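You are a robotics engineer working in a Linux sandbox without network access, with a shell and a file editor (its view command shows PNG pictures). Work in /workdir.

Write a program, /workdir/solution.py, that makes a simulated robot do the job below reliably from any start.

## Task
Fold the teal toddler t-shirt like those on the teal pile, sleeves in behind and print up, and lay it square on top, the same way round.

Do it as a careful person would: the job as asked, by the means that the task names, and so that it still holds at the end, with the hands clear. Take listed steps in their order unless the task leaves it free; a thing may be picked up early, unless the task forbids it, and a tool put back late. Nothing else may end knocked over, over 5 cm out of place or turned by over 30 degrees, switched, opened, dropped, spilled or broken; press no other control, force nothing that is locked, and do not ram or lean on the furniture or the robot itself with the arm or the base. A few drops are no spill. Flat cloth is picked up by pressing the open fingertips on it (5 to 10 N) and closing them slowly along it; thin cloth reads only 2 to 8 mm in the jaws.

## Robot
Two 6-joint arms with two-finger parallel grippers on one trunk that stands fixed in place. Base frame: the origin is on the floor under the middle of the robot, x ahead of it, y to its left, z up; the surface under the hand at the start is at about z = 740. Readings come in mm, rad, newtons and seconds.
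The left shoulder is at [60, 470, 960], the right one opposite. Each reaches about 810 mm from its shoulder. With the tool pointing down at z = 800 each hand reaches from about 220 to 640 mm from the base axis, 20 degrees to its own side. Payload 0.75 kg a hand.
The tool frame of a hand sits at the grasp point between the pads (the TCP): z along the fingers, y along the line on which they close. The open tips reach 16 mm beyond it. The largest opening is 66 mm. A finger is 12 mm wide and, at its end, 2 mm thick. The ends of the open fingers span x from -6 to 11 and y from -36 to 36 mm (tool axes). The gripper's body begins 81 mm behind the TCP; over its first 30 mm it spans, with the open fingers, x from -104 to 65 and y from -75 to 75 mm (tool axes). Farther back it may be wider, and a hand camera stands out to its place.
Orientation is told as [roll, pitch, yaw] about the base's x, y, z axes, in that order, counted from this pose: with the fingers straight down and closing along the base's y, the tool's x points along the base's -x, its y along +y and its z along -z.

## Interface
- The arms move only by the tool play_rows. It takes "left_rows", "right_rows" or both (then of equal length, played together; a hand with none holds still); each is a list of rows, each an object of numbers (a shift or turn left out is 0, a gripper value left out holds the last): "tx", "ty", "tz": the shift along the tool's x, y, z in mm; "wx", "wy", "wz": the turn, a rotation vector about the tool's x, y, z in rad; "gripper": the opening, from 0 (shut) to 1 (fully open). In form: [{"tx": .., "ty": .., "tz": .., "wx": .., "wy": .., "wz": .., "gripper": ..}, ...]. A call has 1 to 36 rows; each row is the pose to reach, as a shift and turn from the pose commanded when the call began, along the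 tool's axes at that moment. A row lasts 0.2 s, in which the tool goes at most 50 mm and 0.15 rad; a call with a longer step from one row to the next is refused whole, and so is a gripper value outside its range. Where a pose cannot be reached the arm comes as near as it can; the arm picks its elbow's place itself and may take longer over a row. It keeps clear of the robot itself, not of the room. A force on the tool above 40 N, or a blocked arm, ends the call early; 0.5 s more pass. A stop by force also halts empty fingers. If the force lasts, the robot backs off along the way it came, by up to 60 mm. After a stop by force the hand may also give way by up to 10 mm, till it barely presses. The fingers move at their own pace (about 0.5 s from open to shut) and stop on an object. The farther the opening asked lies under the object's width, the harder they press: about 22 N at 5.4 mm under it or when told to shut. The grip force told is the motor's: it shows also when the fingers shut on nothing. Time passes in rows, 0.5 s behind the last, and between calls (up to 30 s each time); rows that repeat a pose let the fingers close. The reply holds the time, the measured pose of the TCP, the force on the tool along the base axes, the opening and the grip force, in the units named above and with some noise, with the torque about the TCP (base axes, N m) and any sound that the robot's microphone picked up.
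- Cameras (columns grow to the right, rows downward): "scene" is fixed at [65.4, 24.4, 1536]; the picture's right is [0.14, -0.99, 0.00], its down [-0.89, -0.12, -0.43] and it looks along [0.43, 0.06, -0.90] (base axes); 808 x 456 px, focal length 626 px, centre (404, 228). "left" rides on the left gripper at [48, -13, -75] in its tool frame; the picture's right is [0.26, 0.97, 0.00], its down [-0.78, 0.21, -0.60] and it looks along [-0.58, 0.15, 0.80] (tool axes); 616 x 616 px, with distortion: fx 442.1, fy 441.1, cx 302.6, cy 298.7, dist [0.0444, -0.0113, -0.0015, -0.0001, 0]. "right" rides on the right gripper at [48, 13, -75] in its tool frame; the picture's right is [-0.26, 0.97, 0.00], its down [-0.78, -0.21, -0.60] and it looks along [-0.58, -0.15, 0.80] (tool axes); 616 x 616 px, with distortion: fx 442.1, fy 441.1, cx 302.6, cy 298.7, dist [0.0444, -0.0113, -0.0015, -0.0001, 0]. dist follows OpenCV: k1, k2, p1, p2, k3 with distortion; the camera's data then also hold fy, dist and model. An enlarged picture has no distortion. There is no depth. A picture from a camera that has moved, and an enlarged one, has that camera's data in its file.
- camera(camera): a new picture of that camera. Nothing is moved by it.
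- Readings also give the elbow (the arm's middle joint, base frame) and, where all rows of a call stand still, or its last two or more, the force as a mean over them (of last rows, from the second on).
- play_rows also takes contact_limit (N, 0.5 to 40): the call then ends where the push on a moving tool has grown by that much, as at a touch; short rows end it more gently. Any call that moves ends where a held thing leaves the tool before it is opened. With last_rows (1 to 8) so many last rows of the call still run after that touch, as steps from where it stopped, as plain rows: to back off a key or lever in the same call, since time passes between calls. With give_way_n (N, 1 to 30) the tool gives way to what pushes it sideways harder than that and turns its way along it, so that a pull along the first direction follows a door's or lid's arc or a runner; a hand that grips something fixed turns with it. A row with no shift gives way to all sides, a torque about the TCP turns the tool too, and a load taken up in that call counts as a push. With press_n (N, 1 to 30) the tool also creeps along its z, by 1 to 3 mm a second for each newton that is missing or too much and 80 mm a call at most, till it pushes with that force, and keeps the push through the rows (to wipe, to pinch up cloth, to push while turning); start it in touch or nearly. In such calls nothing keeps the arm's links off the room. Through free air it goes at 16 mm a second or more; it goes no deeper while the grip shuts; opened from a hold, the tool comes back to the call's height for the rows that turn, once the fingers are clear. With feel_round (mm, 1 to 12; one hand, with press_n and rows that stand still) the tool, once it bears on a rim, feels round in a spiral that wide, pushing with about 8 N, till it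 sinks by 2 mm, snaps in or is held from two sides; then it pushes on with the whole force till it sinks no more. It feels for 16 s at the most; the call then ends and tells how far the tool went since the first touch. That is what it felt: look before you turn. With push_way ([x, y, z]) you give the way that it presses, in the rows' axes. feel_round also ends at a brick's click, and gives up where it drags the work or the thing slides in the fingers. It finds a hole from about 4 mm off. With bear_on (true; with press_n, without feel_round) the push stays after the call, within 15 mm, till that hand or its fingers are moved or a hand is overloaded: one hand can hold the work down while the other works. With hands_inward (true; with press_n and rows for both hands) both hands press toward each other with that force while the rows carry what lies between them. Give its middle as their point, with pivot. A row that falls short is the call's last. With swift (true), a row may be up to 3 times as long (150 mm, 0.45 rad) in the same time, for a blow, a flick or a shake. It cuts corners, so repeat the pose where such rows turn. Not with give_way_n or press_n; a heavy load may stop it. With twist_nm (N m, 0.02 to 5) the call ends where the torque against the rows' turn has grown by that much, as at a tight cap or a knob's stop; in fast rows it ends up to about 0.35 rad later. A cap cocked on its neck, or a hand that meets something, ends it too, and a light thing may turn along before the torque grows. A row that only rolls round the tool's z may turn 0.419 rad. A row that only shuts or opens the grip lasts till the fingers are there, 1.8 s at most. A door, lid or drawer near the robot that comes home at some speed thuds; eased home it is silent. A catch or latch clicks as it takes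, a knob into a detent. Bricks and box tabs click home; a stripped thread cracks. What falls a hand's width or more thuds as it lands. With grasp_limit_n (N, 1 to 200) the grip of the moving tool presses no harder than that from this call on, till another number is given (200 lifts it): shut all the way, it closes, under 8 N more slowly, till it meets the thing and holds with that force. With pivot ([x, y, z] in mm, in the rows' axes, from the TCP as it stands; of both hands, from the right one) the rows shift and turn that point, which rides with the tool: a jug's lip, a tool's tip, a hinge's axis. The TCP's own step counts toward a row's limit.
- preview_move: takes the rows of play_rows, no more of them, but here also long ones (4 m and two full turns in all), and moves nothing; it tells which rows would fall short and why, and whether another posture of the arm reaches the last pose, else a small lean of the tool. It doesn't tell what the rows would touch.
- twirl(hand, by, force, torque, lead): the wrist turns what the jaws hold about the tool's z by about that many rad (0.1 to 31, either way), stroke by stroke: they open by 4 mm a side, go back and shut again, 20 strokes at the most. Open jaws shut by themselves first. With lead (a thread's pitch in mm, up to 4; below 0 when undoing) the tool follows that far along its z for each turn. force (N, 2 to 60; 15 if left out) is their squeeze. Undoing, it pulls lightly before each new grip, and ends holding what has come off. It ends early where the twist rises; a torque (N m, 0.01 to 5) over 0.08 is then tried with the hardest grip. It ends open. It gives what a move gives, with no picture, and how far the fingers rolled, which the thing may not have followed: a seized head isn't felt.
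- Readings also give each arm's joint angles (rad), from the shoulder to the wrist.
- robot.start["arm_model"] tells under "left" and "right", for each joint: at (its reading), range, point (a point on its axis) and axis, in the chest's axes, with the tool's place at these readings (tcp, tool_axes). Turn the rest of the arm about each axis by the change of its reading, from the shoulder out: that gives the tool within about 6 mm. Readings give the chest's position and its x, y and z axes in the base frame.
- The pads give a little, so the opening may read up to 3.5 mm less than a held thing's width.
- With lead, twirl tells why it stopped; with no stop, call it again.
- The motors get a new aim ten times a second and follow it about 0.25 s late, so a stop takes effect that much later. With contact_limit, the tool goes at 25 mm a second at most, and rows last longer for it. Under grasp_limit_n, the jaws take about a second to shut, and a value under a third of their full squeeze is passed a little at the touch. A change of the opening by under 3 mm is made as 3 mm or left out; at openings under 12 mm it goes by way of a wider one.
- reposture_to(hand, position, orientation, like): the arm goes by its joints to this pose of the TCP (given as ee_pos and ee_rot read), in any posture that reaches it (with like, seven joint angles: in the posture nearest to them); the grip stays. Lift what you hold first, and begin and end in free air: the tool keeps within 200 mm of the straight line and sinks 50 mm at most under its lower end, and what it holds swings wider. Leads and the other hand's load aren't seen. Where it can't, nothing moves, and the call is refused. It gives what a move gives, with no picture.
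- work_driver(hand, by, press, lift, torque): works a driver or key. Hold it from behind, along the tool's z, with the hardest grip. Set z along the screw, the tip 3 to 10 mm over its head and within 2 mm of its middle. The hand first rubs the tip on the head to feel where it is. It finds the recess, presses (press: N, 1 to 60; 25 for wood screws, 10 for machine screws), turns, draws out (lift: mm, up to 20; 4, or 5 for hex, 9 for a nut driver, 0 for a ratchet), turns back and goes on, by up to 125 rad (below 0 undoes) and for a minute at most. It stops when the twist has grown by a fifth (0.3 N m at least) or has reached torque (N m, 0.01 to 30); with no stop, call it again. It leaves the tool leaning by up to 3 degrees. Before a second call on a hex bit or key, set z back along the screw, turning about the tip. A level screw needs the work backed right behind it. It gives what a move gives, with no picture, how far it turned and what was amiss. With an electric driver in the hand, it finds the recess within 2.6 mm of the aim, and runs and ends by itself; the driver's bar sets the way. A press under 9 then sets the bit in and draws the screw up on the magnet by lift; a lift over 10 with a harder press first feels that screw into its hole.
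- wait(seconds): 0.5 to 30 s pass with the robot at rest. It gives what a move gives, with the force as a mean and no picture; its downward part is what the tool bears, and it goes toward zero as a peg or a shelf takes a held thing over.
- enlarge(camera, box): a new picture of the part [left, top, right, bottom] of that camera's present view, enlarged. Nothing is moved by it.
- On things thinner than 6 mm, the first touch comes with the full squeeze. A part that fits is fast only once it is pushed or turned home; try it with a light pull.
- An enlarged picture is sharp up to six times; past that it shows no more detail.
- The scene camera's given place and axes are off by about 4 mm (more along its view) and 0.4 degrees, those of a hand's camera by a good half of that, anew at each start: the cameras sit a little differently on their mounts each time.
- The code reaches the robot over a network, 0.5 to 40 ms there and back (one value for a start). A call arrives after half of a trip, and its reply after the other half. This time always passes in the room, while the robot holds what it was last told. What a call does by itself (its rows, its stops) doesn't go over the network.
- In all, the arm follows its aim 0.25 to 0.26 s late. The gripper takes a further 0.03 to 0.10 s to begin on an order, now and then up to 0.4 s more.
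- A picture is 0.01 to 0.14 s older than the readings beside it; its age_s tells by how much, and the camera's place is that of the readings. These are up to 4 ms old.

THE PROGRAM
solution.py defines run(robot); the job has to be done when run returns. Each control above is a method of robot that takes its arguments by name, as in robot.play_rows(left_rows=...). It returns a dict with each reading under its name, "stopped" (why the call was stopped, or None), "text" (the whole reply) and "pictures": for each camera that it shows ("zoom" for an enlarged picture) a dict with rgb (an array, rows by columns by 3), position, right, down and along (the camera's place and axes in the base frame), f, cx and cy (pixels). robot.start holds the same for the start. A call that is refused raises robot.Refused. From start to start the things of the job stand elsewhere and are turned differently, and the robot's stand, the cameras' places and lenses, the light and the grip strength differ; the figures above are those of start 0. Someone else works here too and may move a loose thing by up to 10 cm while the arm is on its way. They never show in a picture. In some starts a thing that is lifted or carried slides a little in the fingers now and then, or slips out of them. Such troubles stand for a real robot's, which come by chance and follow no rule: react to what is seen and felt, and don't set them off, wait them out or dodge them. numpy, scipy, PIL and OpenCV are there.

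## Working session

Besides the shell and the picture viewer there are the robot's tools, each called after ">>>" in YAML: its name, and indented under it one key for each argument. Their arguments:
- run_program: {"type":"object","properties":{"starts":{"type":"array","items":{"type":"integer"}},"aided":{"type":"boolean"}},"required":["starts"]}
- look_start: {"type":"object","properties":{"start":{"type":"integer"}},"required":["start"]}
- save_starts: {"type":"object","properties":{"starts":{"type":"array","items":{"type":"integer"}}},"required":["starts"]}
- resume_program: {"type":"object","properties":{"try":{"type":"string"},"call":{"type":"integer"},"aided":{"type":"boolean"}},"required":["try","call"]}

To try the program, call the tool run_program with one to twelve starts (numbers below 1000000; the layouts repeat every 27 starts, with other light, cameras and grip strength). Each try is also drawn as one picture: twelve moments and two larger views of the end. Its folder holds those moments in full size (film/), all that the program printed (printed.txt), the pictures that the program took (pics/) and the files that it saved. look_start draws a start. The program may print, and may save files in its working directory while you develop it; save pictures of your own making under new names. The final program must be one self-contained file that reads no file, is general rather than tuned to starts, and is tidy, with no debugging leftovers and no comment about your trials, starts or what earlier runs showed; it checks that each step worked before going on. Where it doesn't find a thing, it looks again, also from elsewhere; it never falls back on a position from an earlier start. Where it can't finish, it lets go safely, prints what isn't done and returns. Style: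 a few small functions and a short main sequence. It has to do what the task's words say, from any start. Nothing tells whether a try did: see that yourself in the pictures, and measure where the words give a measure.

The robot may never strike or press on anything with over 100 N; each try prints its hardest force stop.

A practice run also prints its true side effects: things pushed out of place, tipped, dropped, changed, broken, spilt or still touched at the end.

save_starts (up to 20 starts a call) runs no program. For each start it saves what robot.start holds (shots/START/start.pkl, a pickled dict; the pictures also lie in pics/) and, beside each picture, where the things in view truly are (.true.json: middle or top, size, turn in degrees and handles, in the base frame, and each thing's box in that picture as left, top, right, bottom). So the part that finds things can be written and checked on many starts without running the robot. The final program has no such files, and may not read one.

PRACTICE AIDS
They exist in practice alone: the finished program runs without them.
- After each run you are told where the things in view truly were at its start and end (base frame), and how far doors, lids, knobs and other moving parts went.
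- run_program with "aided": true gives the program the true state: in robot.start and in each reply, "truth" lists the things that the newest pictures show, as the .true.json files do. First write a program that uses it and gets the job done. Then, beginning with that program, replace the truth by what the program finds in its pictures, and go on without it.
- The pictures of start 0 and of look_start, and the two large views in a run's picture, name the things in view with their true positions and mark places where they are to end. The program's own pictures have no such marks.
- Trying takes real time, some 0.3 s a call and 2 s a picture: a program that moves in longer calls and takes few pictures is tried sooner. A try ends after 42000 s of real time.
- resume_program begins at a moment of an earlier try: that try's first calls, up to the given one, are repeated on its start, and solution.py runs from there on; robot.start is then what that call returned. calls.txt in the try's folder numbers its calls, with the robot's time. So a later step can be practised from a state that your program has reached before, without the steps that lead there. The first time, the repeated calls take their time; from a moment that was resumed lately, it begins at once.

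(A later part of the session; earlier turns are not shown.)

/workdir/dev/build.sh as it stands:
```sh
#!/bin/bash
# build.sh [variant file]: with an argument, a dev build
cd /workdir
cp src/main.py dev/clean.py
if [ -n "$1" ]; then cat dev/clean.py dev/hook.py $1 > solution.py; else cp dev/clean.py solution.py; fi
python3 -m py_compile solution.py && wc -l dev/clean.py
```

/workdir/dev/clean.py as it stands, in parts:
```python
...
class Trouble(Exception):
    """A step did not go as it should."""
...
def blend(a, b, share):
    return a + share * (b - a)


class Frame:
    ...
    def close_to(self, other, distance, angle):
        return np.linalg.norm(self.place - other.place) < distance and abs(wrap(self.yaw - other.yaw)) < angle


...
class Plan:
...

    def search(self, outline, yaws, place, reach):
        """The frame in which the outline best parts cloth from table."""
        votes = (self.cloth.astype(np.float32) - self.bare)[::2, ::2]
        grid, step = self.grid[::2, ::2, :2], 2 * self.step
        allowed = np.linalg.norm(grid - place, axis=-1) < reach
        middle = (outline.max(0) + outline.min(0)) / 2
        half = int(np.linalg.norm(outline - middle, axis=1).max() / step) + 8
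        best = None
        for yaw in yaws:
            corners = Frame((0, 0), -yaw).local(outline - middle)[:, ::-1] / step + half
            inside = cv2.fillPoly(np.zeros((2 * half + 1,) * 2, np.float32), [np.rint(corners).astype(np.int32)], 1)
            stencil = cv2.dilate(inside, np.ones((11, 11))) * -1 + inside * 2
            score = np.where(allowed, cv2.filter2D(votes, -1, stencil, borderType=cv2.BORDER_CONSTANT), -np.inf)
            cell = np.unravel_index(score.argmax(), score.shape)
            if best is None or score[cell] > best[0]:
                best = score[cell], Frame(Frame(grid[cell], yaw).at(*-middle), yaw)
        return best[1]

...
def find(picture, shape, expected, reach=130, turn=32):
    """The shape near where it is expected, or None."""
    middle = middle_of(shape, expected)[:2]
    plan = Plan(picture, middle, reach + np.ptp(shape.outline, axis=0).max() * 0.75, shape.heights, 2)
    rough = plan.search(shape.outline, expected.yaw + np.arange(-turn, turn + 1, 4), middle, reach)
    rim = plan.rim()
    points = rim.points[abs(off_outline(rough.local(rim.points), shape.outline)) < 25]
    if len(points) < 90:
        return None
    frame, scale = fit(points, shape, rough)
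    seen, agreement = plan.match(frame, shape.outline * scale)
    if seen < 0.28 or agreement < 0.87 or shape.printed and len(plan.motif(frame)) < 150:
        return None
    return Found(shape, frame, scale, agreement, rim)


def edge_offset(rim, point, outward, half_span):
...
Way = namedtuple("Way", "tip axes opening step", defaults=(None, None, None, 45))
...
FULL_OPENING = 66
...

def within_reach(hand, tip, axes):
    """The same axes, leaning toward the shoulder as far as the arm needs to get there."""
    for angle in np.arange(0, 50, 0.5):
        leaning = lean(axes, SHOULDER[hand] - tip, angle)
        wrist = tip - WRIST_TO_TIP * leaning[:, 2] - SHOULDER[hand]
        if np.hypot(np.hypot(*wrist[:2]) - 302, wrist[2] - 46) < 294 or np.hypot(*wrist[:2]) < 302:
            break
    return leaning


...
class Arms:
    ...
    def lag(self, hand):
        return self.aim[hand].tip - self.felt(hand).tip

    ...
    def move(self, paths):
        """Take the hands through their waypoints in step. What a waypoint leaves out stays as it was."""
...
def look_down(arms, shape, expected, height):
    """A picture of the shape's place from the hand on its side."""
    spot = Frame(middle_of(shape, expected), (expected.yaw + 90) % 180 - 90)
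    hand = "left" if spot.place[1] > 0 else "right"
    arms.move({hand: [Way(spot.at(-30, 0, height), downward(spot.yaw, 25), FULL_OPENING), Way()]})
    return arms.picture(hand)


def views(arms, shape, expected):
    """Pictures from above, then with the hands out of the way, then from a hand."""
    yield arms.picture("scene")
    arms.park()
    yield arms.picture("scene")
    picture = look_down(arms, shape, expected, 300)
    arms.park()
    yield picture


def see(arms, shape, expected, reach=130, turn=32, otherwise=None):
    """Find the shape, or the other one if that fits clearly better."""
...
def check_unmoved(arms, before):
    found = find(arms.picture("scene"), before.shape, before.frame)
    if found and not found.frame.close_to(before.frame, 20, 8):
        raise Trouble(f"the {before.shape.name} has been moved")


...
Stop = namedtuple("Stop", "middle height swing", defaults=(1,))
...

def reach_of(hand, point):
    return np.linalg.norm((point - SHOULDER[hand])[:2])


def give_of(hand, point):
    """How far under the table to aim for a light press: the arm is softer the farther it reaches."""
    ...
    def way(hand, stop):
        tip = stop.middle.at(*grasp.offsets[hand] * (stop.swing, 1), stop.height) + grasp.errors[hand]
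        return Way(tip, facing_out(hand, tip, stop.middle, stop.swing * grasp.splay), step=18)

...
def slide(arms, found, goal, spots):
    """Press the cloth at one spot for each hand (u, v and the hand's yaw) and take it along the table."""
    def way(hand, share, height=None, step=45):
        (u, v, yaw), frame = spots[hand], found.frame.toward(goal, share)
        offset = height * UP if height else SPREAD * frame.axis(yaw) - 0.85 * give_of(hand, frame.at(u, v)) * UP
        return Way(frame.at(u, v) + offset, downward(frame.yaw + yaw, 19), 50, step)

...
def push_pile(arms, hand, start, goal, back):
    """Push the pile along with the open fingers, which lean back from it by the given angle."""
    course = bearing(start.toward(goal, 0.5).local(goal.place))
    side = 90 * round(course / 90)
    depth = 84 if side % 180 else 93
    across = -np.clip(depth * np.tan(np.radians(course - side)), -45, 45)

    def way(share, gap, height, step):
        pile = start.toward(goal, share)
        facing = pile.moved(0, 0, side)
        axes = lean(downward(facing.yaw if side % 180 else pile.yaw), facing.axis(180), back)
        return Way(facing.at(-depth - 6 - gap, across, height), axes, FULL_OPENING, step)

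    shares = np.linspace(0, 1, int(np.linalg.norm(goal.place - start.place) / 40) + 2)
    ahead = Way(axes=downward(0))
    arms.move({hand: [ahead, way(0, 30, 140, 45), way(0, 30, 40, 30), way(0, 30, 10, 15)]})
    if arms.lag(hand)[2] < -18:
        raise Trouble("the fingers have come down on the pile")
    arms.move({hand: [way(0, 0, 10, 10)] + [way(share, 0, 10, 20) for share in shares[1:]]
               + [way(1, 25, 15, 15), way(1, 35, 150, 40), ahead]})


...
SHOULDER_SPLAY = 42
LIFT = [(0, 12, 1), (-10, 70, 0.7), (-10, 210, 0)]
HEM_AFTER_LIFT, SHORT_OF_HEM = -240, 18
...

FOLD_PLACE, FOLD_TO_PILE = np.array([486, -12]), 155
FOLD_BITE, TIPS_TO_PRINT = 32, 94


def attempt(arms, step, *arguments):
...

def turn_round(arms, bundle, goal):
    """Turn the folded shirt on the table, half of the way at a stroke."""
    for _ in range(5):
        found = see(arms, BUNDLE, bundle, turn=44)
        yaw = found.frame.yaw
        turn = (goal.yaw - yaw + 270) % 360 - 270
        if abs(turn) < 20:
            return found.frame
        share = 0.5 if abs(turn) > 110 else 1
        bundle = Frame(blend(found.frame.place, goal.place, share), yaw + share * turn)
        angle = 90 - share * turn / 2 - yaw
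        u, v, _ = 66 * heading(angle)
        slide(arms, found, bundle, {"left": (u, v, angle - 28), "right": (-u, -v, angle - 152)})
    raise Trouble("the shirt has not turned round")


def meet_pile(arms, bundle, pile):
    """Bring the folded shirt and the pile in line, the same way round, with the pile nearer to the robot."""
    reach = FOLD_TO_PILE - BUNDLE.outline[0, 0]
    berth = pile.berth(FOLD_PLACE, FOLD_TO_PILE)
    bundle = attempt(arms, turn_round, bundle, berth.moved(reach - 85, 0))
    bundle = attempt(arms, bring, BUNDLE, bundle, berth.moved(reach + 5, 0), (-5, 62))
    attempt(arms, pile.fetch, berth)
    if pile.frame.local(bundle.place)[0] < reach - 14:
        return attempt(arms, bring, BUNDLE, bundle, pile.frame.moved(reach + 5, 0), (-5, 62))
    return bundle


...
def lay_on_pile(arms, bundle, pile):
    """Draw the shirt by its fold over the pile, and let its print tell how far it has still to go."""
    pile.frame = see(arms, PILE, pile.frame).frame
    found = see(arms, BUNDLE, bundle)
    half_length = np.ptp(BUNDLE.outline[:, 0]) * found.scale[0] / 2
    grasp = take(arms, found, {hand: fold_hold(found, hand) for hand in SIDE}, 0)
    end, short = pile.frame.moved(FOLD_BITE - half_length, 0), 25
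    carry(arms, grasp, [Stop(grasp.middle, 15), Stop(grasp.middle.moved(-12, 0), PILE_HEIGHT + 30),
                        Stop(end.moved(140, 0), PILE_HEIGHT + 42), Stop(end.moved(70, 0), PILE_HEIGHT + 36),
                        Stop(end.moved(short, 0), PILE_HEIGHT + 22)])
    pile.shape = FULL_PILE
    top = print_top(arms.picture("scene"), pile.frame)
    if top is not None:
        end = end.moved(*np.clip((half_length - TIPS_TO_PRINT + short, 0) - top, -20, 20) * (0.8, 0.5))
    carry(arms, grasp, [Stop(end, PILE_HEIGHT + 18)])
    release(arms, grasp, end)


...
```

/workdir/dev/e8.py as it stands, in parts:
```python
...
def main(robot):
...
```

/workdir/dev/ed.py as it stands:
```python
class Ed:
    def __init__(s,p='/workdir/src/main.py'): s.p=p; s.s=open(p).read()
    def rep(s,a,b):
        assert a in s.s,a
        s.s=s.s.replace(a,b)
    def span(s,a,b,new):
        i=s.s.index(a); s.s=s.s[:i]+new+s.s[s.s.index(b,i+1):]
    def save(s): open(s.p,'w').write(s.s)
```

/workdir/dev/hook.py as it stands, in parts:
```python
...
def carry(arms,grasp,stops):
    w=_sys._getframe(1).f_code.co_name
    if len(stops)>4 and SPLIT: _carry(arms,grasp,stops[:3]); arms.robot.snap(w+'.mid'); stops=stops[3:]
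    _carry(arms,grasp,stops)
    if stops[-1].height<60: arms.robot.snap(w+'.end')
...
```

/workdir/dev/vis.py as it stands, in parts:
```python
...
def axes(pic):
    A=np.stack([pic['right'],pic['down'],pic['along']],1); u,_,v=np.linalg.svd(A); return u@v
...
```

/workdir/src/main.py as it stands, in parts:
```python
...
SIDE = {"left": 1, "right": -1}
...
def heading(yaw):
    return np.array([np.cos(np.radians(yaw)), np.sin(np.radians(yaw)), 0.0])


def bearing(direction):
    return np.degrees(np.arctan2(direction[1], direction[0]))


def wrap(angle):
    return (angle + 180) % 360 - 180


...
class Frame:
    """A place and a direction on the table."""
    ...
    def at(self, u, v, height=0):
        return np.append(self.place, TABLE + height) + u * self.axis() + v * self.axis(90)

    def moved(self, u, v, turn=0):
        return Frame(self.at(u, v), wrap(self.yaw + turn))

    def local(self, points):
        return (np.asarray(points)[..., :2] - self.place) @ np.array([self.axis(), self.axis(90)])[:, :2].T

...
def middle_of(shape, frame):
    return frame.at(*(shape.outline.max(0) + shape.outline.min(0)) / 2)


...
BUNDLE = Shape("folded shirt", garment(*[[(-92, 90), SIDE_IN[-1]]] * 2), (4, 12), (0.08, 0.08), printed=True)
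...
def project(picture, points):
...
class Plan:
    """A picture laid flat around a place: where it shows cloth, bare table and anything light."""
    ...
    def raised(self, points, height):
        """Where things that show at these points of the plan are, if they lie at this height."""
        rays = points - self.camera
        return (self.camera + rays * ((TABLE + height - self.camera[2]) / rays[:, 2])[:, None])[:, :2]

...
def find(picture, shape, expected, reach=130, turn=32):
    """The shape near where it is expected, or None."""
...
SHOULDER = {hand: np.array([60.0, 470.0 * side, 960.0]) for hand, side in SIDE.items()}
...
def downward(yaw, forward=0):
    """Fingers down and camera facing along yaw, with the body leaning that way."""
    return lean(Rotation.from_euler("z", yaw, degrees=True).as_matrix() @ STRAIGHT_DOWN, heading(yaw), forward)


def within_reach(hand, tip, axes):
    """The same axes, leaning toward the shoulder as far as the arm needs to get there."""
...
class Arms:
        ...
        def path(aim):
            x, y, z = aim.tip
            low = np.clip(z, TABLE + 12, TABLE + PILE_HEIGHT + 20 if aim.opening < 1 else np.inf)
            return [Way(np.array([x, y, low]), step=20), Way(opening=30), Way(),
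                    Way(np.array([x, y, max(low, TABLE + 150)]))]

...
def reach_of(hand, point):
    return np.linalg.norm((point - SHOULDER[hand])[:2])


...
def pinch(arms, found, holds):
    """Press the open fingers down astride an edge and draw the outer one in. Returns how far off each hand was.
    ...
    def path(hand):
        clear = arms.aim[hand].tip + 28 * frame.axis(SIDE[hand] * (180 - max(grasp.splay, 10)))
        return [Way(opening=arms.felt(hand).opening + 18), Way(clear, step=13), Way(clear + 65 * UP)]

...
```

```bash
cd /workdir && cat dev/vis.py | head -40; cat > dev/b1.py <<'E'
# print position in the bundle's fitted frame, on all saved pictures of print-up bundles and piles
import sys,glob,os,pickle; sys.path.insert(0,'/workdir/dev')
exec(open('/workdir/src/main.py').read())
def load(f):
    r=pickle.load(open(f,'rb')); p={k:np.asarray(v) for k,v in r['pic'].items()}; p['rgb']=cv2.imread(f[:-4]+'.png')[:,:,::-1]; return r,p
for d in sorted(glob.glob('/workdir/runs/035*')):
    for f in sorted(glob.glob(d+'/[0-9]*.pkl')):
        b=os.path.basename(f)
        if not('turn_round' in b or 'lay_on_pile.see' in b or 'lay_on_pile.pinch.check' in b) or 'snap' in b: continue
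        r,p=load(f); t=[t for t in r.get('truth',[]) if 'neck' in t]
        if not t: continue
        t=t[0]; c=np.array(t['centre'][:2]); yaw=bearing(np.array(t['neck'][:2])-c)
        e=Frame(c,yaw).moved(-10,0); fo=find(p,BUNDLE,e)
        if not fo: print(d[-3:],b[:44],'none'); continue
        plan=Plan(p,c,150,BUNDLE.heights,2); m=Frame(middle_of(BUNDLE,fo.frame),fo.frame.yaw)
        inner=cv2.erode(plan.cloth.astype(np.uint8),np.ones((3,3)))>0
        pts=m.local(plan.raised(plan.grid[plan.light&inner],20)); pts=pts[(abs(pts)<85).all(1)]
        w,v=np.linalg.eigh(np.cov(pts[pts[:,0]>-60].T))
        print(d[-3:],b[:44].ljust(44),(m.place-c).round(),round(wrap(fo.frame.yaw-yaw)),round(fo.frame.yaw),(np.ptp(BUNDLE.outline,axis=0)*fo.scale).round(),len(pts),'mean',pts.mean(0).round(),'box',np.percentile(pts,[3,97],axis=0).mean(0).round())
E
python3 dev/b1.py
```

```text
import numpy as np, cv2, json
def load(path):
    pic=json.load(open(path[:-4]+'.json'))
    for k in('position','right','down','along'): pic[k]=np.array(pic[k],float)
    pic['rgb']=cv2.imread(path)[:,:,::-1].copy()
    return pic
def project(pic,P):
    d=np.asarray(P,float)-pic['position']
    z=np.maximum(d@pic['along'],1e-3); x=d@pic['right']/z; y=d@pic['down']/z
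    if 'dist' in pic:
        k1,k2,p1,p2,k3=pic['dist']; r=np.minimum(x*x+y*y,2.5); s=1+k1*r+k2*r*r+k3*r**3
        x,y=x*s+2*p1*x*y+p2*(r+2*x*x),y*s+p1*(r+2*y*y)+2*p2*x*y
    return np.stack([pic['cx']+pic['f']*x,pic['cy']+pic.get('fy',pic['f'])*y],-1)
def top(pic,z=742,x=(720,140),y=(450,-680),res=1):
    X,Y=np.meshgrid(np.arange(x[0],x[1],-res),np.arange(y[0],y[1],-res),indexing='ij')
    uv=project(pic,np.stack([X,Y,np.full(X.shape,z)],-1)).astype(np.float32)-0.5
    return cv2.remap(pic['rgb'],uv[...,0],uv[...,1],cv2.INTER_CUBIC)
def local(pic,o,yaw,z=742,u=(450,-50),v=(260,-260),res=1,grid=True):
    U,V=np.meshgrid(np.arange(u[0],u[1],-res),np.arange(v[0],v[1],-res),indexing='ij')
    c,s=np.cos(yaw),np.sin(yaw)
    uv=project(pic,np.stack([o[0]+c*U-s*V,o[1]+s*U+c*V,np.full(U.shape,z)],-1)).astype(np.float32)-0.5
    im=cv2.remap(pic['rgb'],uv[...,0],uv[...,1],cv2.INTER_CUBIC)
    if grid:
        for a in range(-500,500,50):
            r=int((u[0]-a)/res); q=int((v[0]-a)/res)
            cv2.line(im,(0,r),(8,r),(255,255,0),1); cv2.putText(im,str(a),(10,r+4),0,0.35,(255,255,0))
            cv2.line(im,(q,0),(q,8),(255,255,0),1); cv2.putText(im,str(a),(q-10,20),0,0.35,(255,255,0))
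        for a in(-90,0,90):
            q=int((v[0]-a)/res); im[::4,q]=(255,0,255)
    return im
def save(im,name='/workdir/m.png'): cv2.imwrite(name,np.ascontiguousarray(im[:,:,::-1]))
import pickle
from scipy.optimize import least_squares
from scipy.spatial.transform import Rotation as Rot
def shot(run,name):
    r=pickle.load(open(f'/workdir/runs/{run}/{name}.pkl','rb')); pic=r['pic']; pic['rgb']=cv2.imread(f'/workdir/runs/{run}/{name}.png')[:,:,::-1].copy()
    return r,pic
def axes(pic):
    A=np.stack([pic['right'],pic['down'],pic['along']],1); u,_,v=np.linalg.svd(A); return u@v
def rays(pic,uv):
243 094_s_turn_round.turn_round.see.pkl          [-13.   5.] 10 185 [191. 191.] 1051 mean [-34.  -4.] box [-34.  -2.]
243 096_s_turn_round.turn_round.slide.check_unmo [-13.   2.] 8 183 [190. 192.] 924 mean [-33.  -3.] box [-33.  -6.]
243 100_s_turn_round.turn_round.see.pkl          [ 4. 17.] 7 98 [192. 191.] 1134 mean [-33.  -1.] box [-33.   1.]
243 102_s_turn_round.turn_round.slide.check_unmo [-4.  9.] -9 83 [207. 196.] 1150 mean [-24. -18.] box [-27. -20.]
243 105_s_turn_round.turn_round.see.pkl          [ 4. 17.] 7 98 [192. 191.] 1135 mean [-33.  -1.] box [-33.   1.]
243 107_s_turn_round.turn_round.slide.check_unmo [-4. 12.] -8 84 [210. 196.] 1141 mean [-26. -17.] box [-28. -19.]
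243 111_s_turn_round.turn_round.see.pkl          [11.  0.] 8 9 [192. 193.] 1135 mean [-34.  -2.] box [-34.  -1.]
243 113_s_turn_round.turn_round.slide.check_unmo [12. -4.] 8 9 [193. 185.] 15 mean [-81.  30.] box [-81.  15.]
243 117_s_turn_round.turn_round.see.pkl          [ -3. -11.] 9 -81 [190. 193.] 1059 mean [-35.  -2.] box [-34.  -2.]
243 134_s_lay_on_pile.see.pkl                    [ -2. -11.] 8 -84 [192. 191.] 1034 mean [-35.  -3.] box [-34.  -3.]
243 135_s_lay_on_pile.see.pkl                    [ -2. -11.] 8 -84 [192. 191.] 1032 mean [-35.  -3.] box [-34.  -3.]
243 137_s_lay_on_pile.pinch.check_unmoved.pkl    [ 2. -8.] 2 -90 [199. 195.] 997 mean [-31. -11.] box [-32. -12.]
244 091_s_turn_round.see.pkl                     [-19.   1.] 4 177 [191. 187.] 1099 mean [-34.  -2.] box [-33.  -2.]
244 093_s_turn_round.slide.check_unmoved.pkl     [-20.   1.] 4 177 [191. 181.] 10 mean [-83.   5.] box [-83.   8.]
244 097_s_turn_round.turn_round.see.pkl          [-19.   1.] 2 180 [192. 186.] 1010 mean [-35.  -2.] box [-35.  -2.]
244 099_s_turn_round.turn_round.slide.check_unmo [-19.   1.] 3 181 [193. 186.] 3 mean [-83. -33.] box [-83. -32.]
244 103_s_turn_round.turn_round.see.pkl          [-8. 14.] 2 88 [190. 183.] 7 mean [-83.  27.] box [-83.  11.]
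244 105_s_turn_round.turn_round.slide.check_unmo [-9. 14.] 2 88 [191. 183.] 6 mean [-83.  37.] box [-83.  33.]
244 109_s_turn_round.turn_round.see.pkl          [14.  0.] 2 -2 [204. 185.] 987 mean [-43.  -2.] box [-43.  -1.]
244 154_s_lay_on_pile.see.pkl none
244 155_s_lay_on_pile.see.pkl none
244 157_s_lay_on_pile.see.pkl none
244 161_s_lay_on_pile.see.pkl none
244 162_s_lay_on_pile.see.pkl none
244 164_s_lay_on_pile.see.pkl none
244 168_s_lay_on_pile.see.pkl none
244 169_s_lay_on_pile.see.pkl none
244 171_s_lay_on_pile.see.pkl none
245 090_s_turn_round.turn_round.see.pkl          [-18.  -7.] 0 179 [189. 178.] 1165 mean [-38.  -3.] box [-38.  -3.]
245 092_s_turn_round.turn_round.slide.check_unmo [-18.  -9.] 1 180 [189. 177.] 5 mean [-83. -24.] box [-83. -12.]
245 096_s_turn_round.turn_round.see.pkl          [-3.  6.] 0 96 [190. 179.] 1165 mean [-34.  -5.] box [-34.  -4.]
245 098_s_turn_round.turn_round.slide.check_unmo [-3. 12.] 0 95 [204. 179.] 1152 mean [-40.  -5.] box [-40.  -4.]
245 102_s_turn_round.turn_round.see.pkl          [ 6. -8.] 0 13 [191. 177.] 1293 mean [-31.  -0.] box [-41.  -2.]
245 119_s_lay_on_pile.see.pkl                    [ 5. -8.] 1 16 [188. 178.] 1348 mean [-31.   0.] box [-41.  -2.]
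245 120_s_lay_on_pile.see.pkl                    [ 5. -8.] 1 16 [188. 178.] 1347 mean [-31.   0.] box [-41.  -1.]
245 122_s_lay_on_pile.pinch.check_unmoved.pkl    [  6. -12.] 3 18 [188. 174.] 73 mean [-81.  12.] box [-80.   1.]
246 091_s_turn_round.turn_round.see.pkl          [-12.   2.] 7 182 [193. 196.] 1173 mean [-35.  -4.] box [-34.  -4.]
246 093_s_turn_round.turn_round.slide.check_unmo [-12.  -7.] 7 182 [193. 203.] 4 mean [-84. -12.] box [-84.  -6.]
246 097_s_turn_round.turn_round.see.pkl          [ 4. 14.] 5 96 [190. 195.] 1201 mean [-35.  -1.] box [-34.  -1.]
246 099_s_turn_round.turn_round.slide.check_unmo [ 4. 16.] 6 97 [191. 194.] 1205 mean [-36.  -1.] box [-36.   0.]
246 103_s_turn_round.turn_round.see.pkl          [11. -1.] 3 3 [187. 196.] 1226 mean [-36.  -2.] box [-35.  -2.]
246 120_s_lay_on_pile.see.pkl                    [10. -1.] 3 0 [190. 195.] 1243 mean [-34.  -2.] box [-32.  -2.]
246 121_s_lay_on_pile.see.pkl                    [10. -1.] 3 0 [190. 195.] 1241 mean [-34.  -2.] box [-32.  -2.]
246 123_s_lay_on_pile.pinch.check_unmoved.pkl    [9. 3.] 1 -2 [190. 191.] 1249 mean [-33.  -7.] box [-32.  -7.]
247 105_s_turn_round.see.pkl                     [-12.  -9.] 1 -177 [189. 185.] 1152 mean [-34. -14.] box [-34. -14.]
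247 107_s_turn_round.slide.check_unmoved.pkl     [-13.  -9.] 0 -178 [188. 184.] 4 mean [-83. -19.] box [-83. -19.]
247 111_s_turn_round.turn_round.see.pkl          [-13. -10.] 1 -178 [188. 186.] 1134 mean [-32. -11.] box [-33. -12.]
247 113_s_turn_round.turn_round.slide.check_unmo [-13. -12.] 1 -178 [188. 185.] 12 mean [-81. -33.] box [-81. -20.]
247 117_s_turn_round.turn_round.see.pkl          [2. 4.] 1 91 [194. 186.] 1141 mean [-31. -13.] box [-32. -11.]
247 119_s_turn_round.turn_round.slide.check_unmo [2. 5.] 0 90 [198. 187.] 24 mean [-82. -14.] box [-80. -12.]
247 123_s_turn_round.turn_round.see.pkl          [15. -5.] 2 5 [197. 183.] 1099 mean [-34. -10.] box [-33.  -9.]
247 140_s_lay_on_pile.see.pkl                    [16. -5.] 3 4 [195. 177.] 1085 mean [-33. -12.] box [-32. -10.]
247 141_s_lay_on_pile.see.pkl                    [16. -5.] 3 4 [195. 177.] 1085 mean [-33. -12.] box [-32. -10.]
247 143_s_lay_on_pile.pinch.check_unmoved.pkl    [ 15. -12.] 1 2 [195. 192.] 30 mean [-82. -23.] box [-80.  -5.]
248 090_s_turn_round.turn_round.see.pkl          [-19.   4.] -1 177 [192. 197.] 1225 mean [-34.  -1.] box [-34.  -2.]
248 092_s_turn_round.turn_round.slide.check_unmo [-19.  -1.] -2 177 [192. 187.] 4 mean [-83. -41.] box [-83. -40.]
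248 096_s_turn_round.turn_round.see.pkl          [-4. 18.] -1 99 [190. 195.] 1218 mean [-32.   0.] box [-32.   1.]
248 098_s_turn_round.turn_round.slide.check_unmo [-4. 17.] -1 99 [188. 195.] 21 mean [-80.   2.] box [-80.   9.]
248 102_s_turn_round.turn_round.see.pkl          [8. 7.] -2 15 [187. 192.] 1221 mean [-32.   0.] box [-43.   0.]
248 119_s_lay_on_pile.see.pkl                    [7. 7.] -2 16 [184. 187.] 1163 mean [-32.   1.] box [-42.   1.]
248 120_s_lay_on_pile.see.pkl                    [7. 7.] -2 16 [184. 187.] 1162 mean [-32.   1.] box [-41.   1.]
248 122_s_lay_on_pile.pinch.check_unmoved.pkl    [7. 7.] -1 17 [185. 182.] 1163 mean [-32.   2.] box [-41.   2.]
249 092_s_turn_round.turn_round.see.pkl          [-19.   2.] 5 183 [194. 181.] 1196 mean [-36. -11.] box [-36. -10.]
249 094_s_turn_round.turn_round.slide.check_unmo [-19.   2.] 4 183 [194. 182.] 2 mean [-84. -43.] box [-84. -43.]
249 098_s_turn_round.turn_round.see.pkl          [-3. 14.] 6 97 [192. 182.] 1174 mean [-31.  -9.] box [-31.  -9.]
249 100_s_turn_round.turn_round.slide.check_unmo [-3. 18.] 6 97 [187. 182.] 3 mean [-80.   6.] box [-81.   1.]
249 104_s_turn_round.turn_round.see.pkl          [6. 2.] 7 13 [192. 174.] 1208 mean [-32.  -6.] box [-41.  -8.]
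249 121_s_lay_on_pile.see.pkl                    [4. 3.] 4 14 [187. 178.] 1290 mean [-30.  -7.] box [-39.  -9.]
249 122_s_lay_on_pile.see.pkl                    [4. 3.] 4 14 [187. 178.] 1293 mean [-30.  -7.] box [-39.  -9.]
249 124_s_lay_on_pile.pinch.check_unmoved.pkl    [ 5. -5.] 4 15 [188. 189.] 96 mean [-80.  27.] box [-78.   9.]
250 101_s_turn_round.see.pkl                     [-15.   2.] 1 -178 [189. 185.] 1219 mean [-38.   3.] box [-39.   2.]
250 103_s_turn_round.slide.check_unmoved.pkl     [-15.   2.] 0 -179 [189. 183.] 4 mean [-83.  21.] box [-83.  21.]
250 107_s_turn_round.turn_round.see.pkl          [-15.   4.] 1 180 [188. 187.] 1155 mean [-36.   1.] box [-37.  -0.]
250 109_s_turn_round.turn_round.slide.check_unmo [-16.   1.] 0 178 [187. 180.] 11 mean [-82. -33.] box [-81. -33.]
250 113_s_turn_round.turn_round.see.pkl          [ 0. 16.] 1 94 [188. 188.] 1182 mean [-36.   1.] box [-35.   2.]
250 115_s_turn_round.turn_round.slide.check_unmo [-0. 22.] 0 94 [204. 188.] 1176 mean [-41.   1.] box [-41.   2.]
250 119_s_turn_round.turn_round.see.pkl          [12.  3.] 2 13 [187. 178.] 1192 mean [-34.   2.] box [-34.   3.]
250 136_s_lay_on_pile.see.pkl                    [9. 3.] -1 13 [189. 175.] 1194 mean [-28.   2.] box [-28.   2.]
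250 137_s_lay_on_pile.see.pkl                    [9. 3.] -1 13 [190. 175.] 1192 mean [-28.   2.] box [-28.   2.]
250 139_s_lay_on_pile.pinch.check_unmoved.pkl    [9. 6.] 4 18 [187. 186.] 6 mean [-80.   8.] box [-80.   1.]
251 090_s_turn_round.turn_round.see.pkl          [  5. -11.] 1 179 [198. 190.] 1136 mean [-28. -11.] box [-27.  -9.]
251 092_s_turn_round.turn_round.slide.check_unmo [  7. -13.] -5 173 [205. 183.] 9 mean [-77.  -1.] box [-77.  -1.]
251 096_s_turn_round.turn_round.see.pkl          [19.  5.] -1 89 [199. 193.] 1133 mean [-28. -10.] box [-27.  -9.]
251 098_s_turn_round.turn_round.slide.check_unmo [19.  1.] -4 86 [194. 193.] 52 mean [-79. -30.] box [-77. -22.]
251 102_s_turn_round.turn_round.see.pkl          [27. -3.] 0 4 [196. 193.] 1190 mean [-32.  -9.] box [-43. -10.]
251 126_s_lay_on_pile.see.pkl                    [29. -3.] -1 11 [196. 191.] 1264 mean [-32. -10.] box [-43. -10.]
251 127_s_lay_on_pile.see.pkl                    [29. -3.] -1 11 [197. 191.] 1263 mean [-32. -10.] box [-43. -10.]
251 129_s_lay_on_pile.pinch.check_unmoved.pkl    [30. -7.] 0 12 [196. 185.] 51 mean [-81. -35.] box [-79. -24.]
252 099_s_turn_round.turn_round.see.pkl          [-14.  -1.] 9 185 [190. 195.] 1222 mean [-33.  -6.] box [-33.  -5.]
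252 101_s_turn_round.turn_round.slide.check_unmo [-16.  -8.] -1 175 [201. 182.] 10 mean [-78. -51.] box [-78. -38.]
252 104_s_turn_round.turn_round.see.pkl          [-14.  -1.] 9 185 [190. 195.] 1220 mean [-33.  -6.] box [-33.  -5.]
252 106_s_turn_round.turn_round.slide.check_unmo [-20.  -8.] 0 175 [193. 181.] 10 mean [-82. -51.] box [-82. -38.]
252 109_s_turn_round.turn_round.see.pkl          [-14.  -1.] 9 185 [190. 195.] 1224 mean [-33.  -6.] box [-33.  -5.]
252 111_s_turn_round.turn_round.slide.check_unmo [-13. -17.] -3 173 [209. 163.] 17 mean [-76. -35.] box [-76. -27.]
253 092_s_turn_round.see.pkl                     [-12.  -4.] -1 177 [188. 182.] 1295 mean [-36.  -2.] box [-36.  -2.]
253 094_s_turn_round.slide.check_unmoved.pkl     [-13.  -5.] -1 177 [186. 182.] 2 mean [-84. -37.] box [-84. -37.]
253 098_s_turn_round.turn_round.see.pkl          [-13.  -6.] -2 -180 [188. 182.] 1211 mean [-34.  -1.] box [-33.  -1.]
253 100_s_turn_round.turn_round.slide.check_unmo [-13.  -6.] -2 -180 [188. 181.] 1201 mean [-34.  -1.] box [-33.  -2.]
253 104_s_turn_round.turn_round.see.pkl          [-1.  9.] -2 95 [190. 181.] 1249 mean [-31.  -1.] box [-31.  -1.]
253 106_s_turn_round.turn_round.slide.check_unmo [-0.  9.] -3 95 [190. 183.] 1253 mean [-31.  -0.] box [-31.  -0.]
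253 110_s_turn_round.turn_round.see.pkl          [14.  3.] -4 15 [188. 179.] 1229 mean [-33.   0.] box [-43.  -2.]
253 127_s_lay_on_pile.see.pkl                    [13.  3.] -4 15 [188. 178.] 1256 mean [-33.   0.] box [-43.  -3.]
253 128_s_lay_on_pile.see.pkl                    [13.  3.] -4 15 [188. 178.] 1257 mean [-33.   0.] box [-44.  -3.]
253 130_s_lay_on_pile.pinch.check_unmoved.pkl    [13.  4.] -5 14 [188. 178.] 91 mean [-80.  21.] box [-79.   3.]
254 091_s_turn_round.turn_round.see.pkl          [-9. -3.] 0 -176 [189. 190.] 1056 mean [-31.   0.] box [-31.   1.]
254 093_s_turn_round.turn_round.slide.check_unmo [-9. -2.] 2 -174 [192. 186.] 8 mean [-81. -28.] box [-81. -28.]
254 097_s_turn_round.turn_round.see.pkl          [-4. 14.] -1 96 [193. 188.] 1009 mean [-34.  -2.] box [-33.  -1.]
254 099_s_turn_round.turn_round.slide.check_unmo [-5. 14.] -1 96 [193. 186.] 14 mean [-80.  35.] box [-80.  29.]
254 103_s_turn_round.turn_round.see.pkl          [20.  4.] 0 13 [204. 190.] 966 mean [-37.   3.] box [-37.   3.]
254 148_s_lay_on_pile.see.pkl none
254 149_s_lay_on_pile.see.pkl none
254 151_s_lay_on_pile.see.pkl none
254 155_s_lay_on_pile.see.pkl none
254 156_s_lay_on_pile.see.pkl none
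254 158_s_lay_on_pile.see.pkl none
254 162_s_lay_on_pile.see.pkl none
254 163_s_lay_on_pile.see.pkl none
254 165_s_lay_on_pile.see.pkl none
numpy/lib/_function_base_impl.py:571: RuntimeWarning: Mean of empty slice.
  avg = a.mean(axis, **keepdims_kw)
numpy/_core/_methods.py:136: RuntimeWarning: invalid value encountered in divide
  ret = um.true_divide(
/workdir/dev/b1.py:18: RuntimeWarning: Degrees of freedom <= 0 for slice
  w,v=np.linalg.eigh(np.cov(pts[pts[:,0]>-60].T))
numpy/lib/_function_base_impl.py:2914: RuntimeWarning: divide by zero encountered in divide
  c *= np.true_divide(1, fact)
numpy/lib/_function_base_impl.py:2914: RuntimeWarning: invalid value encountered in multiply
  c *= np.true_divide(1, fact)
```

```bash
cd /workdir && cat dev/kin.py | head -70; cat > dev/l1.py <<'E'
import sys; sys.path.insert(0,'/workdir/dev')
from kin import Check
exec(open('/workdir/src/main.py').read())
def cam(hand,tip,axes):
    s=SIDE[hand]; tcp=tip-16*axes[:,2]
    return dict(position=tcp+axes@[48,-13*s,-75],right=axes@[0.26*s,0.97,0],down=axes@[-0.78,0.21*s,-0.6],along=axes@[-0.58,0.15*s,0.8],f=442,cx=302,cy=299)
for e in (Frame((583,-6),4),Frame((580,15),15),Frame((590,-25),-5),Frame((500,-10),10),Frame((450,-10),90)):
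  for H,R,lean_,face in((150,600,25,0),(150,630,25,0),(180,600,25,0),(150,600,10,1),(150,620,15,1),(180,600,15,1),(200,580,15,1)):
    spot=Frame(middle_of(BUNDLE,e),(e.yaw+90)%180-90); hand='left' if spot.place[1]>0 else 'right'
    tip=spot.at(-30,0,H); b=bearing(tip-SHOULDER[hand]); tip-=heading(b)*max(reach_of(hand,tip)-R,0)
    yaw=bearing(spot.at(0,0)-tip) if face else spot.yaw
    ax=within_reach(hand,tip,downward(yaw,lean_)); p=cam(hand,tip,ax)
    c=np.array([e.at(u,v) for u in(-92,112) for v in(-90,90)]); uv=np.stack(project(p,c),-1)
    print(e.place,e.yaw,H,R,lean_,face,hand,tip.round(),'tilt',round(np.degrees(np.arccos(-ax[2,2]))),'dist',np.linalg.norm(p['position']-spot.at(0,0)).round(),'h',(p['position'][2]-740).round(),uv.round().astype(int).tolist())
  print()
E
python3 dev/l1.py
```

```text
import numpy as np
SH={'left':np.array([60,470,960.]),'right':np.array([60,-470,960.])}
def joints(h,tip,R):
    """az, q2, q3, q4, q5, q6 (deg) on the start's branch"""
    w=tip-216*R[:,2]-SH[h]; az=np.arctan2(w[1],w[0]); r=np.hypot(w[0],w[1]); d=np.hypot(r,w[2])
    c=(306**2+d*d-300**2)/(2*306*d)
    if c>1: return None
    up=np.arctan2(r,w[2])-np.arccos(c); e=np.array([np.cos(az),np.sin(az),0]); z=np.array([0,0,1.])
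    E=306*(np.sin(up)*e+np.cos(up)*z); f=(w-E)/300; a=np.cross(z,e); dn=np.cross(a,f)
    t=R[:,2]; q5=np.arccos(t@f); q4=np.arctan2(t@a,t@dn)
    a2=np.cross(f,t); a2/=np.linalg.norm(a2)
    q6=np.arctan2(np.cross(a2,R[:,1])@t,a2@R[:,1])
    return np.degrees([az,up-0.196,np.arccos(np.clip(E@f/306,-1,1)),q4,q5,q6])
BODY=np.array([[x,y,z] for x in(-104,-50,0,65) for y in(-75,0,75) for z in(-97,-127)]+[[85,y,-95] for y in(-30,30)]+[[x,y,-160] for x in(-104,40) for y in(-40,40)]+[[0,y,0] for y in(-36,36)],float)
class Check:
    def __init__(s): s.worst={}; s.prev={}
    def note(s,k,v,tag):
        if k not in s.worst or v<s.worst[k][0]: s.worst[k]=(round(float(v),1),tag)
    def row(s,P,tag):
        for h,(p,R) in P.items():
            q=joints(h,p,R)
            if q is None: s.note(h+' reach',-99,tag); continue
            s.note(h+' q2',70-q[1],tag); s.note(h+' q5',126-q[4],tag); s.note(h+' q5min',q[4],tag)
            if h in s.prev: q[5]+=360*np.round((s.prev[h][5]-q[5])/360)
            s.note(h+' roll',175-abs(q[5]),tag); s.prev[h]=q
            B=p+BODY@R.T; s.note(h+' plate',np.max([B[:,0]-180,B[:,2]-850],0).min(),tag); s.note(h+' table',B[:-2,2].min()-740,tag)
        A,B=[p+BODY@R.T for p,R in P.values()]; n=P['left'][0]-P['right'][0]; n[2]=0; n/=np.linalg.norm(n)
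        s.note('hands',(A@n).min()-(B@n).max(),tag)
if __name__=='__main__':
    import pickle; from scipy.spatial.transform import Rotation as Rot
    for s in(0,1):
      st=pickle.load(open(f'/workdir/shots/{s}/start.pkl','rb'))
      for h in SH:
        R=Rot.from_euler('xyz',st[h+'_ee_rot']).as_matrix()@np.diag([-1,1,-1]); print(joints(h,np.array(st[h+'_ee_pos'])+16*R[:,2],R).round(1),np.degrees(st[h+'_joint angles']).round(1))
[583.  -6.] 4.0 150 600 25 0 right [502. -64. 890.] tilt 16 dist 287.0 h 244.0 [[153, 144], [478, 56], [259, 424], [479, 347]]
[583.  -6.] 4.0 150 630 25 0 right [524. -44. 890.] tilt 21 dist 273.0 h 238.0 [[45, 74], [413, -18], [198, 388], [420, 299]]
[583.  -6.] 4.0 180 600 25 0 right [502. -64. 920.] tilt 18 dist 314.0 h 272.0 [[140, 124], [436, 44], [242, 388], [444, 315]]
[583.  -6.] 4.0 150 600 10 1 right [502. -64. 890.] tilt 6 dist 289.0 h 237.0 [[202, 29], [539, 119], [174, 338], [397, 364]]
[583.  -6.] 4.0 150 620 15 1 right [516. -50. 890.] tilt 11 dist 278.0 h 232.0 [[144, -44], [520, 48], [150, 308], [383, 321]]
[583.  -6.] 4.0 180 600 15 1 right [502. -64. 920.] tilt 10 dist 313.0 h 263.0 [[191, -4], [503, 82], [168, 297], [378, 319]]
[583.  -6.] 4.0 200 580 15 1 right [487. -77. 940.] tilt 7 dist 341.0 h 286.0 [[226, 41], [498, 121], [186, 304], [380, 332]]

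[580.  15.] 15.0 150 600 25 0 left [502.  64. 890.] tilt 22 dist 281.0 h 249.0 [[110, 62], [423, 139], [93, 368], [326, 450]]
[580.  15.] 15.0 150 630 25 0 left [524.  44. 890.] tilt 25 dist 270.0 h 244.0 [[196, 27], [536, 99], [169, 338], [401, 435]]
[580.  15.] 15.0 180 600 25 0 left [502.  64. 920.] tilt 23 dist 308.0 h 278.0 [[157, 66], [439, 133], [135, 342], [346, 420]]
[580.  15.] 15.0 150 600 10 1 left [502.  64. 890.] tilt 6 dist 284.0 h 237.0 [[64, 157], [347, -22], [251, 371], [472, 305]]
[580.  15.] 15.0 150 620 15 1 left [516.  50. 890.] tilt 12 dist 273.0 h 233.0 [[93, 90], [417, -100], [267, 334], [506, 285]]
[580.  15.] 15.0 180 600 15 1 left [502.  64. 920.] tilt 10 dist 309.0 h 265.0 [[104, 124], [365, -46], [270, 331], [480, 270]]
[580.  15.] 15.0 200 580 15 1 left [487.  78. 940.] tilt 8 dist 336.0 h 286.0 [[108, 156], [332, 2], [268, 339], [457, 271]]

[590. -25.] -5.0 150 600 25 0 right [511. -75. 890.] tilt 19 dist 283.0 h 246.0 [[155, 138], [477, 55], [260, 435], [486, 354]]
[590. -25.] -5.0 150 630 25 0 right [534. -55. 890.] tilt 23 dist 270.0 h 240.0 [[42, 79], [402, -4], [192, 407], [419, 313]]
[590. -25.] -5.0 180 600 25 0 right [511. -75. 920.] tilt 20 dist 310.0 h 274.0 [[141, 125], [433, 50], [242, 401], [447, 324]]
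[590. -25.] -5.0 150 600 10 1 right [511. -75. 890.] tilt 6 dist 284.0 h 237.0 [[216, -1], [540, 126], [155, 324], [380, 364]]
[590. -25.] -5.0 150 620 15 1 right [526. -62. 890.] tilt 12 dist 274.0 h 233.0 [[150, -77], [516, 55], [127, 299], [365, 324]]
[590. -25.] -5.0 180 600 15 1 right [511. -75. 920.] tilt 9 dist 310.0 h 264.0 [[203, -28], [503, 93], [149, 287], [361, 323]]
[590. -25.] -5.0 200 580 15 1 right [496. -88. 940.] tilt 7 dist 337.0 h 286.0 [[239, 17], [498, 129], [168, 290], [362, 333]]

[500. -10.] 10.0 150 600 25 0 right [466. -29. 890.] tilt 16 dist 261.0 h 244.0 [[18, 49], [403, -44], [184, 390], [429, 307]]
[500. -10.] 10.0 150 630 25 0 right [480. -13. 890.] tilt 19 dist 253.0 h 239.0 [[-88, -20], [354, -112], [136, 366], [388, 274]]
[500. -10.] 10.0 180 600 25 0 right [466. -29. 920.] tilt 17 dist 288.0 h 271.0 [[13, 34], [366, -49], [171, 355], [397, 277]]
[500. -10.] 10.0 150 600 10 1 right [466. -29. 890.] tilt 7 dist 259.0 h 238.0 [[65, -73], [498, -64], [162, 317], [417, 301]]
[500. -10.] 10.0 150 620 15 1 right [480. -14. 890.] tilt 14 dist 253.0 h 238.0 [[-59, -36], [386, -156], [162, 339], [413, 255]]
[500. -10.] 10.0 180 600 15 1 right [466. -29. 920.] tilt 11 dist 286.0 h 266.0 [[53, -90], [449, -75], [148, 286], [386, 266]]
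[500. -10.] 10.0 200 580 15 1 right [453. -43. 940.] tilt 8 dist 312.0 h 287.0 [[132, -60], [470, -6], [161, 275], [382, 283]]

[450. -10.] 90.0 150 600 25 0 right [429.   3. 890.] tilt 25 dist 253.0 h 253.0 [[564, 354], [261, 408], [511, -43], [166, 65]]
[450. -10.] 90.0 150 630 25 0 right [447.  27. 890.] tilt 25 dist 255.0 h 253.0 [[535, 398], [243, 447], [479, 21], [148, 119]]
[450. -10.] 90.0 180 600 25 0 right [429.   3. 920.] tilt 25 dist 283.0 h 283.0 [[542, 338], [270, 389], [492, -14], [186, 80]]
[450. -10.] 90.0 150 600 10 1 right [429.   3. 890.] tilt 11 dist 253.0 h 245.0 [[191, 359], [-10, 84], [480, 231], [402, -130]]
[450. -10.] 90.0 150 620 15 1 right [441.  19. 890.] tilt 18 dist 255.0 h 252.0 [[420, 400], [142, 355], [528, 52], [168, -25]]
[450. -10.] 90.0 180 600 15 1 right [429.   3. 920.] tilt 16 dist 282.0 h 276.0 [[173, 356], [-10, 98], [434, 232], [352, -74]]
[450. -10.] 90.0 200 580 15 1 right [417. -13. 940.] tilt 10 dist 303.0 h 290.0 [[106, 258], [58, -73], [379, 263], [448, -9]]
```

```bash
cd /workdir && cat > dev/edit36.py <<'E'
import sys; sys.path.insert(0,'/workdir/dev')
from ed import Ed
e=Ed()
e.rep('''    def search(self, outline''','''    def right_way_round(self, shape, frame):
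        """Of the four ways in which a square shape fits, the one that has the print away from the collar."""
        middle = Frame(middle_of(shape, frame), frame.yaw)
        motif = self.motif(middle)
        turn = 90 * round(bearing((8, 0) - motif.mean(0)) / 90) if len(motif) else 0
        return middle.moved(0, 0, turn).moved(*middle.local(frame.place))

    def search(self, outline''')
e.rep('''    rim = plan.rim()
    points = rim''','''    if shape is BUNDLE:
        rough = plan.right_way_round(shape, rough)
    rim = plan.rim()
    points = rim''')
e.rep('''    if seen < 0.28 or agreement < 0.87 or shape.printed and len(plan.motif(frame)) < 150:
        return None
''','''    if seen < 0.28 or agreement < 0.87 or shape.printed and len(plan.motif(frame)) < 150:
        return None
    if np.linalg.norm(middle_of(shape, frame)[:2] - middle) > reach + 20:
        return None
''')
e.rep('''    arms.move({hand: [Way(spot.at(-30, 0, height), downward(spot.yaw, 25), FULL_OPENING), Way()]})
''','''    tip = spot.at(-30, 0, height)
    tip -= max(reach_of(hand, tip) - 600, 0) * heading(bearing(tip - SHOULDER[hand]))
    arms.move({hand: [Way(tip, downward(spot.yaw, 25), FULL_OPENING), Way()]})
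''')
e.rep("look_down(arms, shape, expected, 300)","look_down(arms, shape, expected, 150 if shape.printed else 300)")
e.rep('''def reach_of(hand, point):
    return np.linalg.norm((point - SHOULDER[hand])[:2])


''','')
e.rep('''def within_reach(''','''def reach_of(hand, point):
    return np.linalg.norm((point - SHOULDER[hand])[:2])


def within_reach(''')
e.rep("found.frame.close_to(before.frame, 20, 8)","found.frame.close_to(before.frame, 22, 20 if before.shape.printed else 8)")
e.rep('''    arms.move({hand: [ahead, way(0, 30, 140, 45), way(0, 30, 40, 30), way(0, 30, 10, 15)]})
    if arms.lag(hand)[2] < -18:''','''    arms.move({hand: [ahead, way(0, 45, 140, 45), way(0, 45, 40, 30), way(0, 45, 2, 12), Way()]})
    if arms.lag(hand)[2] < -17:''')
e.rep('''[way(0, 0, 10, 10)] + [way(share, 0, 10, 20) for''','''[way(0, 0, 2, 12)] + [way(share, 0, 2, 20) for''')
e.span('LIFT = [','FOLD_PLACE,','''LIFT = [(0, 12, 1), (-8, 55, 0.8), (-25, 115, 0.4), (-44, 150, 0)]
HEM_AFTER_LIFT, SHORT_OF_HEM = -262, -4
LAY_DOWN = [(0.25, 150), (0.4, 138), (0.55, 122), (0.8, 76), (0.94, 42), (1, 22)]

''')
e.rep('''FOLD_BITE, TIPS_TO_PRINT = 32, 94
''','''FOLD_BITE, TIPS_TO_PRINT = 32, 94
OVER_PILE = [(165, 87), (125, 105), (90, 135), (65, 130), (40, 100), (25, 63)]
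''')
e.span('def turn_round','def meet_pile','''def turn_round(arms, bundle, goal):
    """Draw the folded shirt away from the robot and turn it on the table, half of the way at a stroke."""
    for _ in range(6):
        found = see(arms, BUNDLE, bundle, 200, 44)
        (x, _), yaw = found.frame.place, found.frame.yaw
        turn = (goal.yaw - yaw + 270) % 360 - 270
        if abs(turn) < 20:
            return found.frame
        share = 0 if x < 355 else 0.5 if abs(turn) > 110 else 1
        bundle = Frame(blend(found.frame.place, goal.place, max(share, 0.5)), yaw + share * turn)
        angle = 90 - share * turn / 2 - yaw
        u, v, _ = 66 * heading(angle)
        slide(arms, found, bundle, {"left": (u, v, angle - 28), "right": (-u, -v, angle - 152)})
    raise Trouble("the shirt has not turned round")


''')
e.span('    end, short = pile','    pile.shape = FULL','''    end, short = pile.frame.moved(FOLD_BITE - half_length, 0), OVER_PILE[-1][0]
    carry(arms, grasp, [Stop(grasp.middle, 15), Stop(grasp.middle.moved(-12, 0), 70)]
          + [Stop(end.moved(u, 0), height) for u, height in OVER_PILE])
''')
e.rep('''    """Draw the shirt by its fold over the pile, and let its print tell how far it has still to go."""''','''    """Draw the shirt by its fold over the pile, so high that it doesn't drag on it. Its print tells where to stop."""''')
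e.rep("* (0.8, 0.5))","* (0.9, 0.6))")
e.save()
E
python3 dev/edit36.py && cat > dev/v1.py <<'E'
def VARIANT(n):
    k=n%27
    if k%4==1: return dict(OVER_PILE=[(165,87),(132,100),(107,130),(93,158),(70,155),(48,125),(32,85),(25,63)])
    if k%4==3: return dict(OVER_PILE=[(165,90),(110,112),(70,112),(40,88),(25,63)])
    return {}
E
sed -i 's/if len(stops)>4 and SPLIT: _carry(arms,grasp,stops\[:3\]); arms.robot.snap(w+.\.mid.); stops=stops\[3:\]/k=int(np.argmax([s.height for s in stops]))+1 if w=="lay_on_pile" else 3\n    if len(stops)>4 and SPLIT: _carry(arms,grasp,stops[:k]); arms.robot.snap(w+".mid"); stops=stops[k:]/' dev/hook.py && grep -n -A5 "^def carry" dev/hook.py && dev/build.sh && python3 dev/dry2.py
```

```text
74:def carry(arms,grasp,stops):
75-    w=_sys._getframe(1).f_code.co_name
76-    k=int(np.argmax([s.height for s in stops]))+1 if w=="lay_on_pile" else 3
77-    if len(stops)>4 and SPLIT: _carry(arms,grasp,stops[:k]); arms.robot.snap(w+".mid"); stops=stops[k:]
78-    _carry(arms,grasp,stops)
79-    if stops[-1].height<60: arms.robot.snap(w+'.end')
843 dev/clean.py
0 240 {'left plate': (10.2, '80lay_on_pile.release'), 'right plate': (13.6, '80lay_on_pile.release')}
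1 228 {'left plate': (13.6, '76lay_on_pile.release'), 'right plate': (13.6, '76lay_on_pile.release')}
2 228 {'left plate': (6.1, '76lay_on_pile.release')}
3 234 {'left plate': (13.6, '76lay_on_pile.release'), 'right plate': (13.6, '76lay_on_pile.release')}
4 229 {'left plate': (13.0, '76lay_on_pile.release'), 'right plate': (13.6, '76lay_on_pile.release')}
5 229 {'left plate': (6.1, '76lay_on_pile.release')}
6 231 {'left plate': (6.1, '76lay_on_pile.release')}
7 255 {'left plate': (6.1, '83lay_on_pile.release')}
8 228 {'left plate': (10.6, '76lay_on_pile.release'), 'right plate': (13.6, '76lay_on_pile.release'), 'right table': (14.2, '63meet_pile.bring.slide')}
9 242 {'left plate': (6.1, '80lay_on_pile.release')}
10 229 {'left plate': (6.1, '76lay_on_pile.release')}
11 229 {'left plate': (6.1, '76lay_on_pile.release')}
12 230 {'left plate': (9.3, '76lay_on_pile.release'), 'right plate': (13.6, '76lay_on_pile.release')}
13 229 {'left plate': (13.6, '76lay_on_pile.release'), 'right plate': (13.6, '76lay_on_pile.release')}
20 232 {'left plate': (6.1, '76lay_on_pile.release')}
21 242 {'left plate': (13.6, '80lay_on_pile.release'), 'right plate': (13.6, '80lay_on_pile.release'), 'right table': (14.9, '10centre.bring.slide')}
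22 234 {'left plate': (6.1, '76lay_on_pile.release')}
23 242 {'left plate': (7.1, '80lay_on_pile.release')}
```

```bash
cd /workdir && cp src/main.py dev/main_036.py && dev/build.sh dev/v1.py
```

```text
843 dev/clean.py
```

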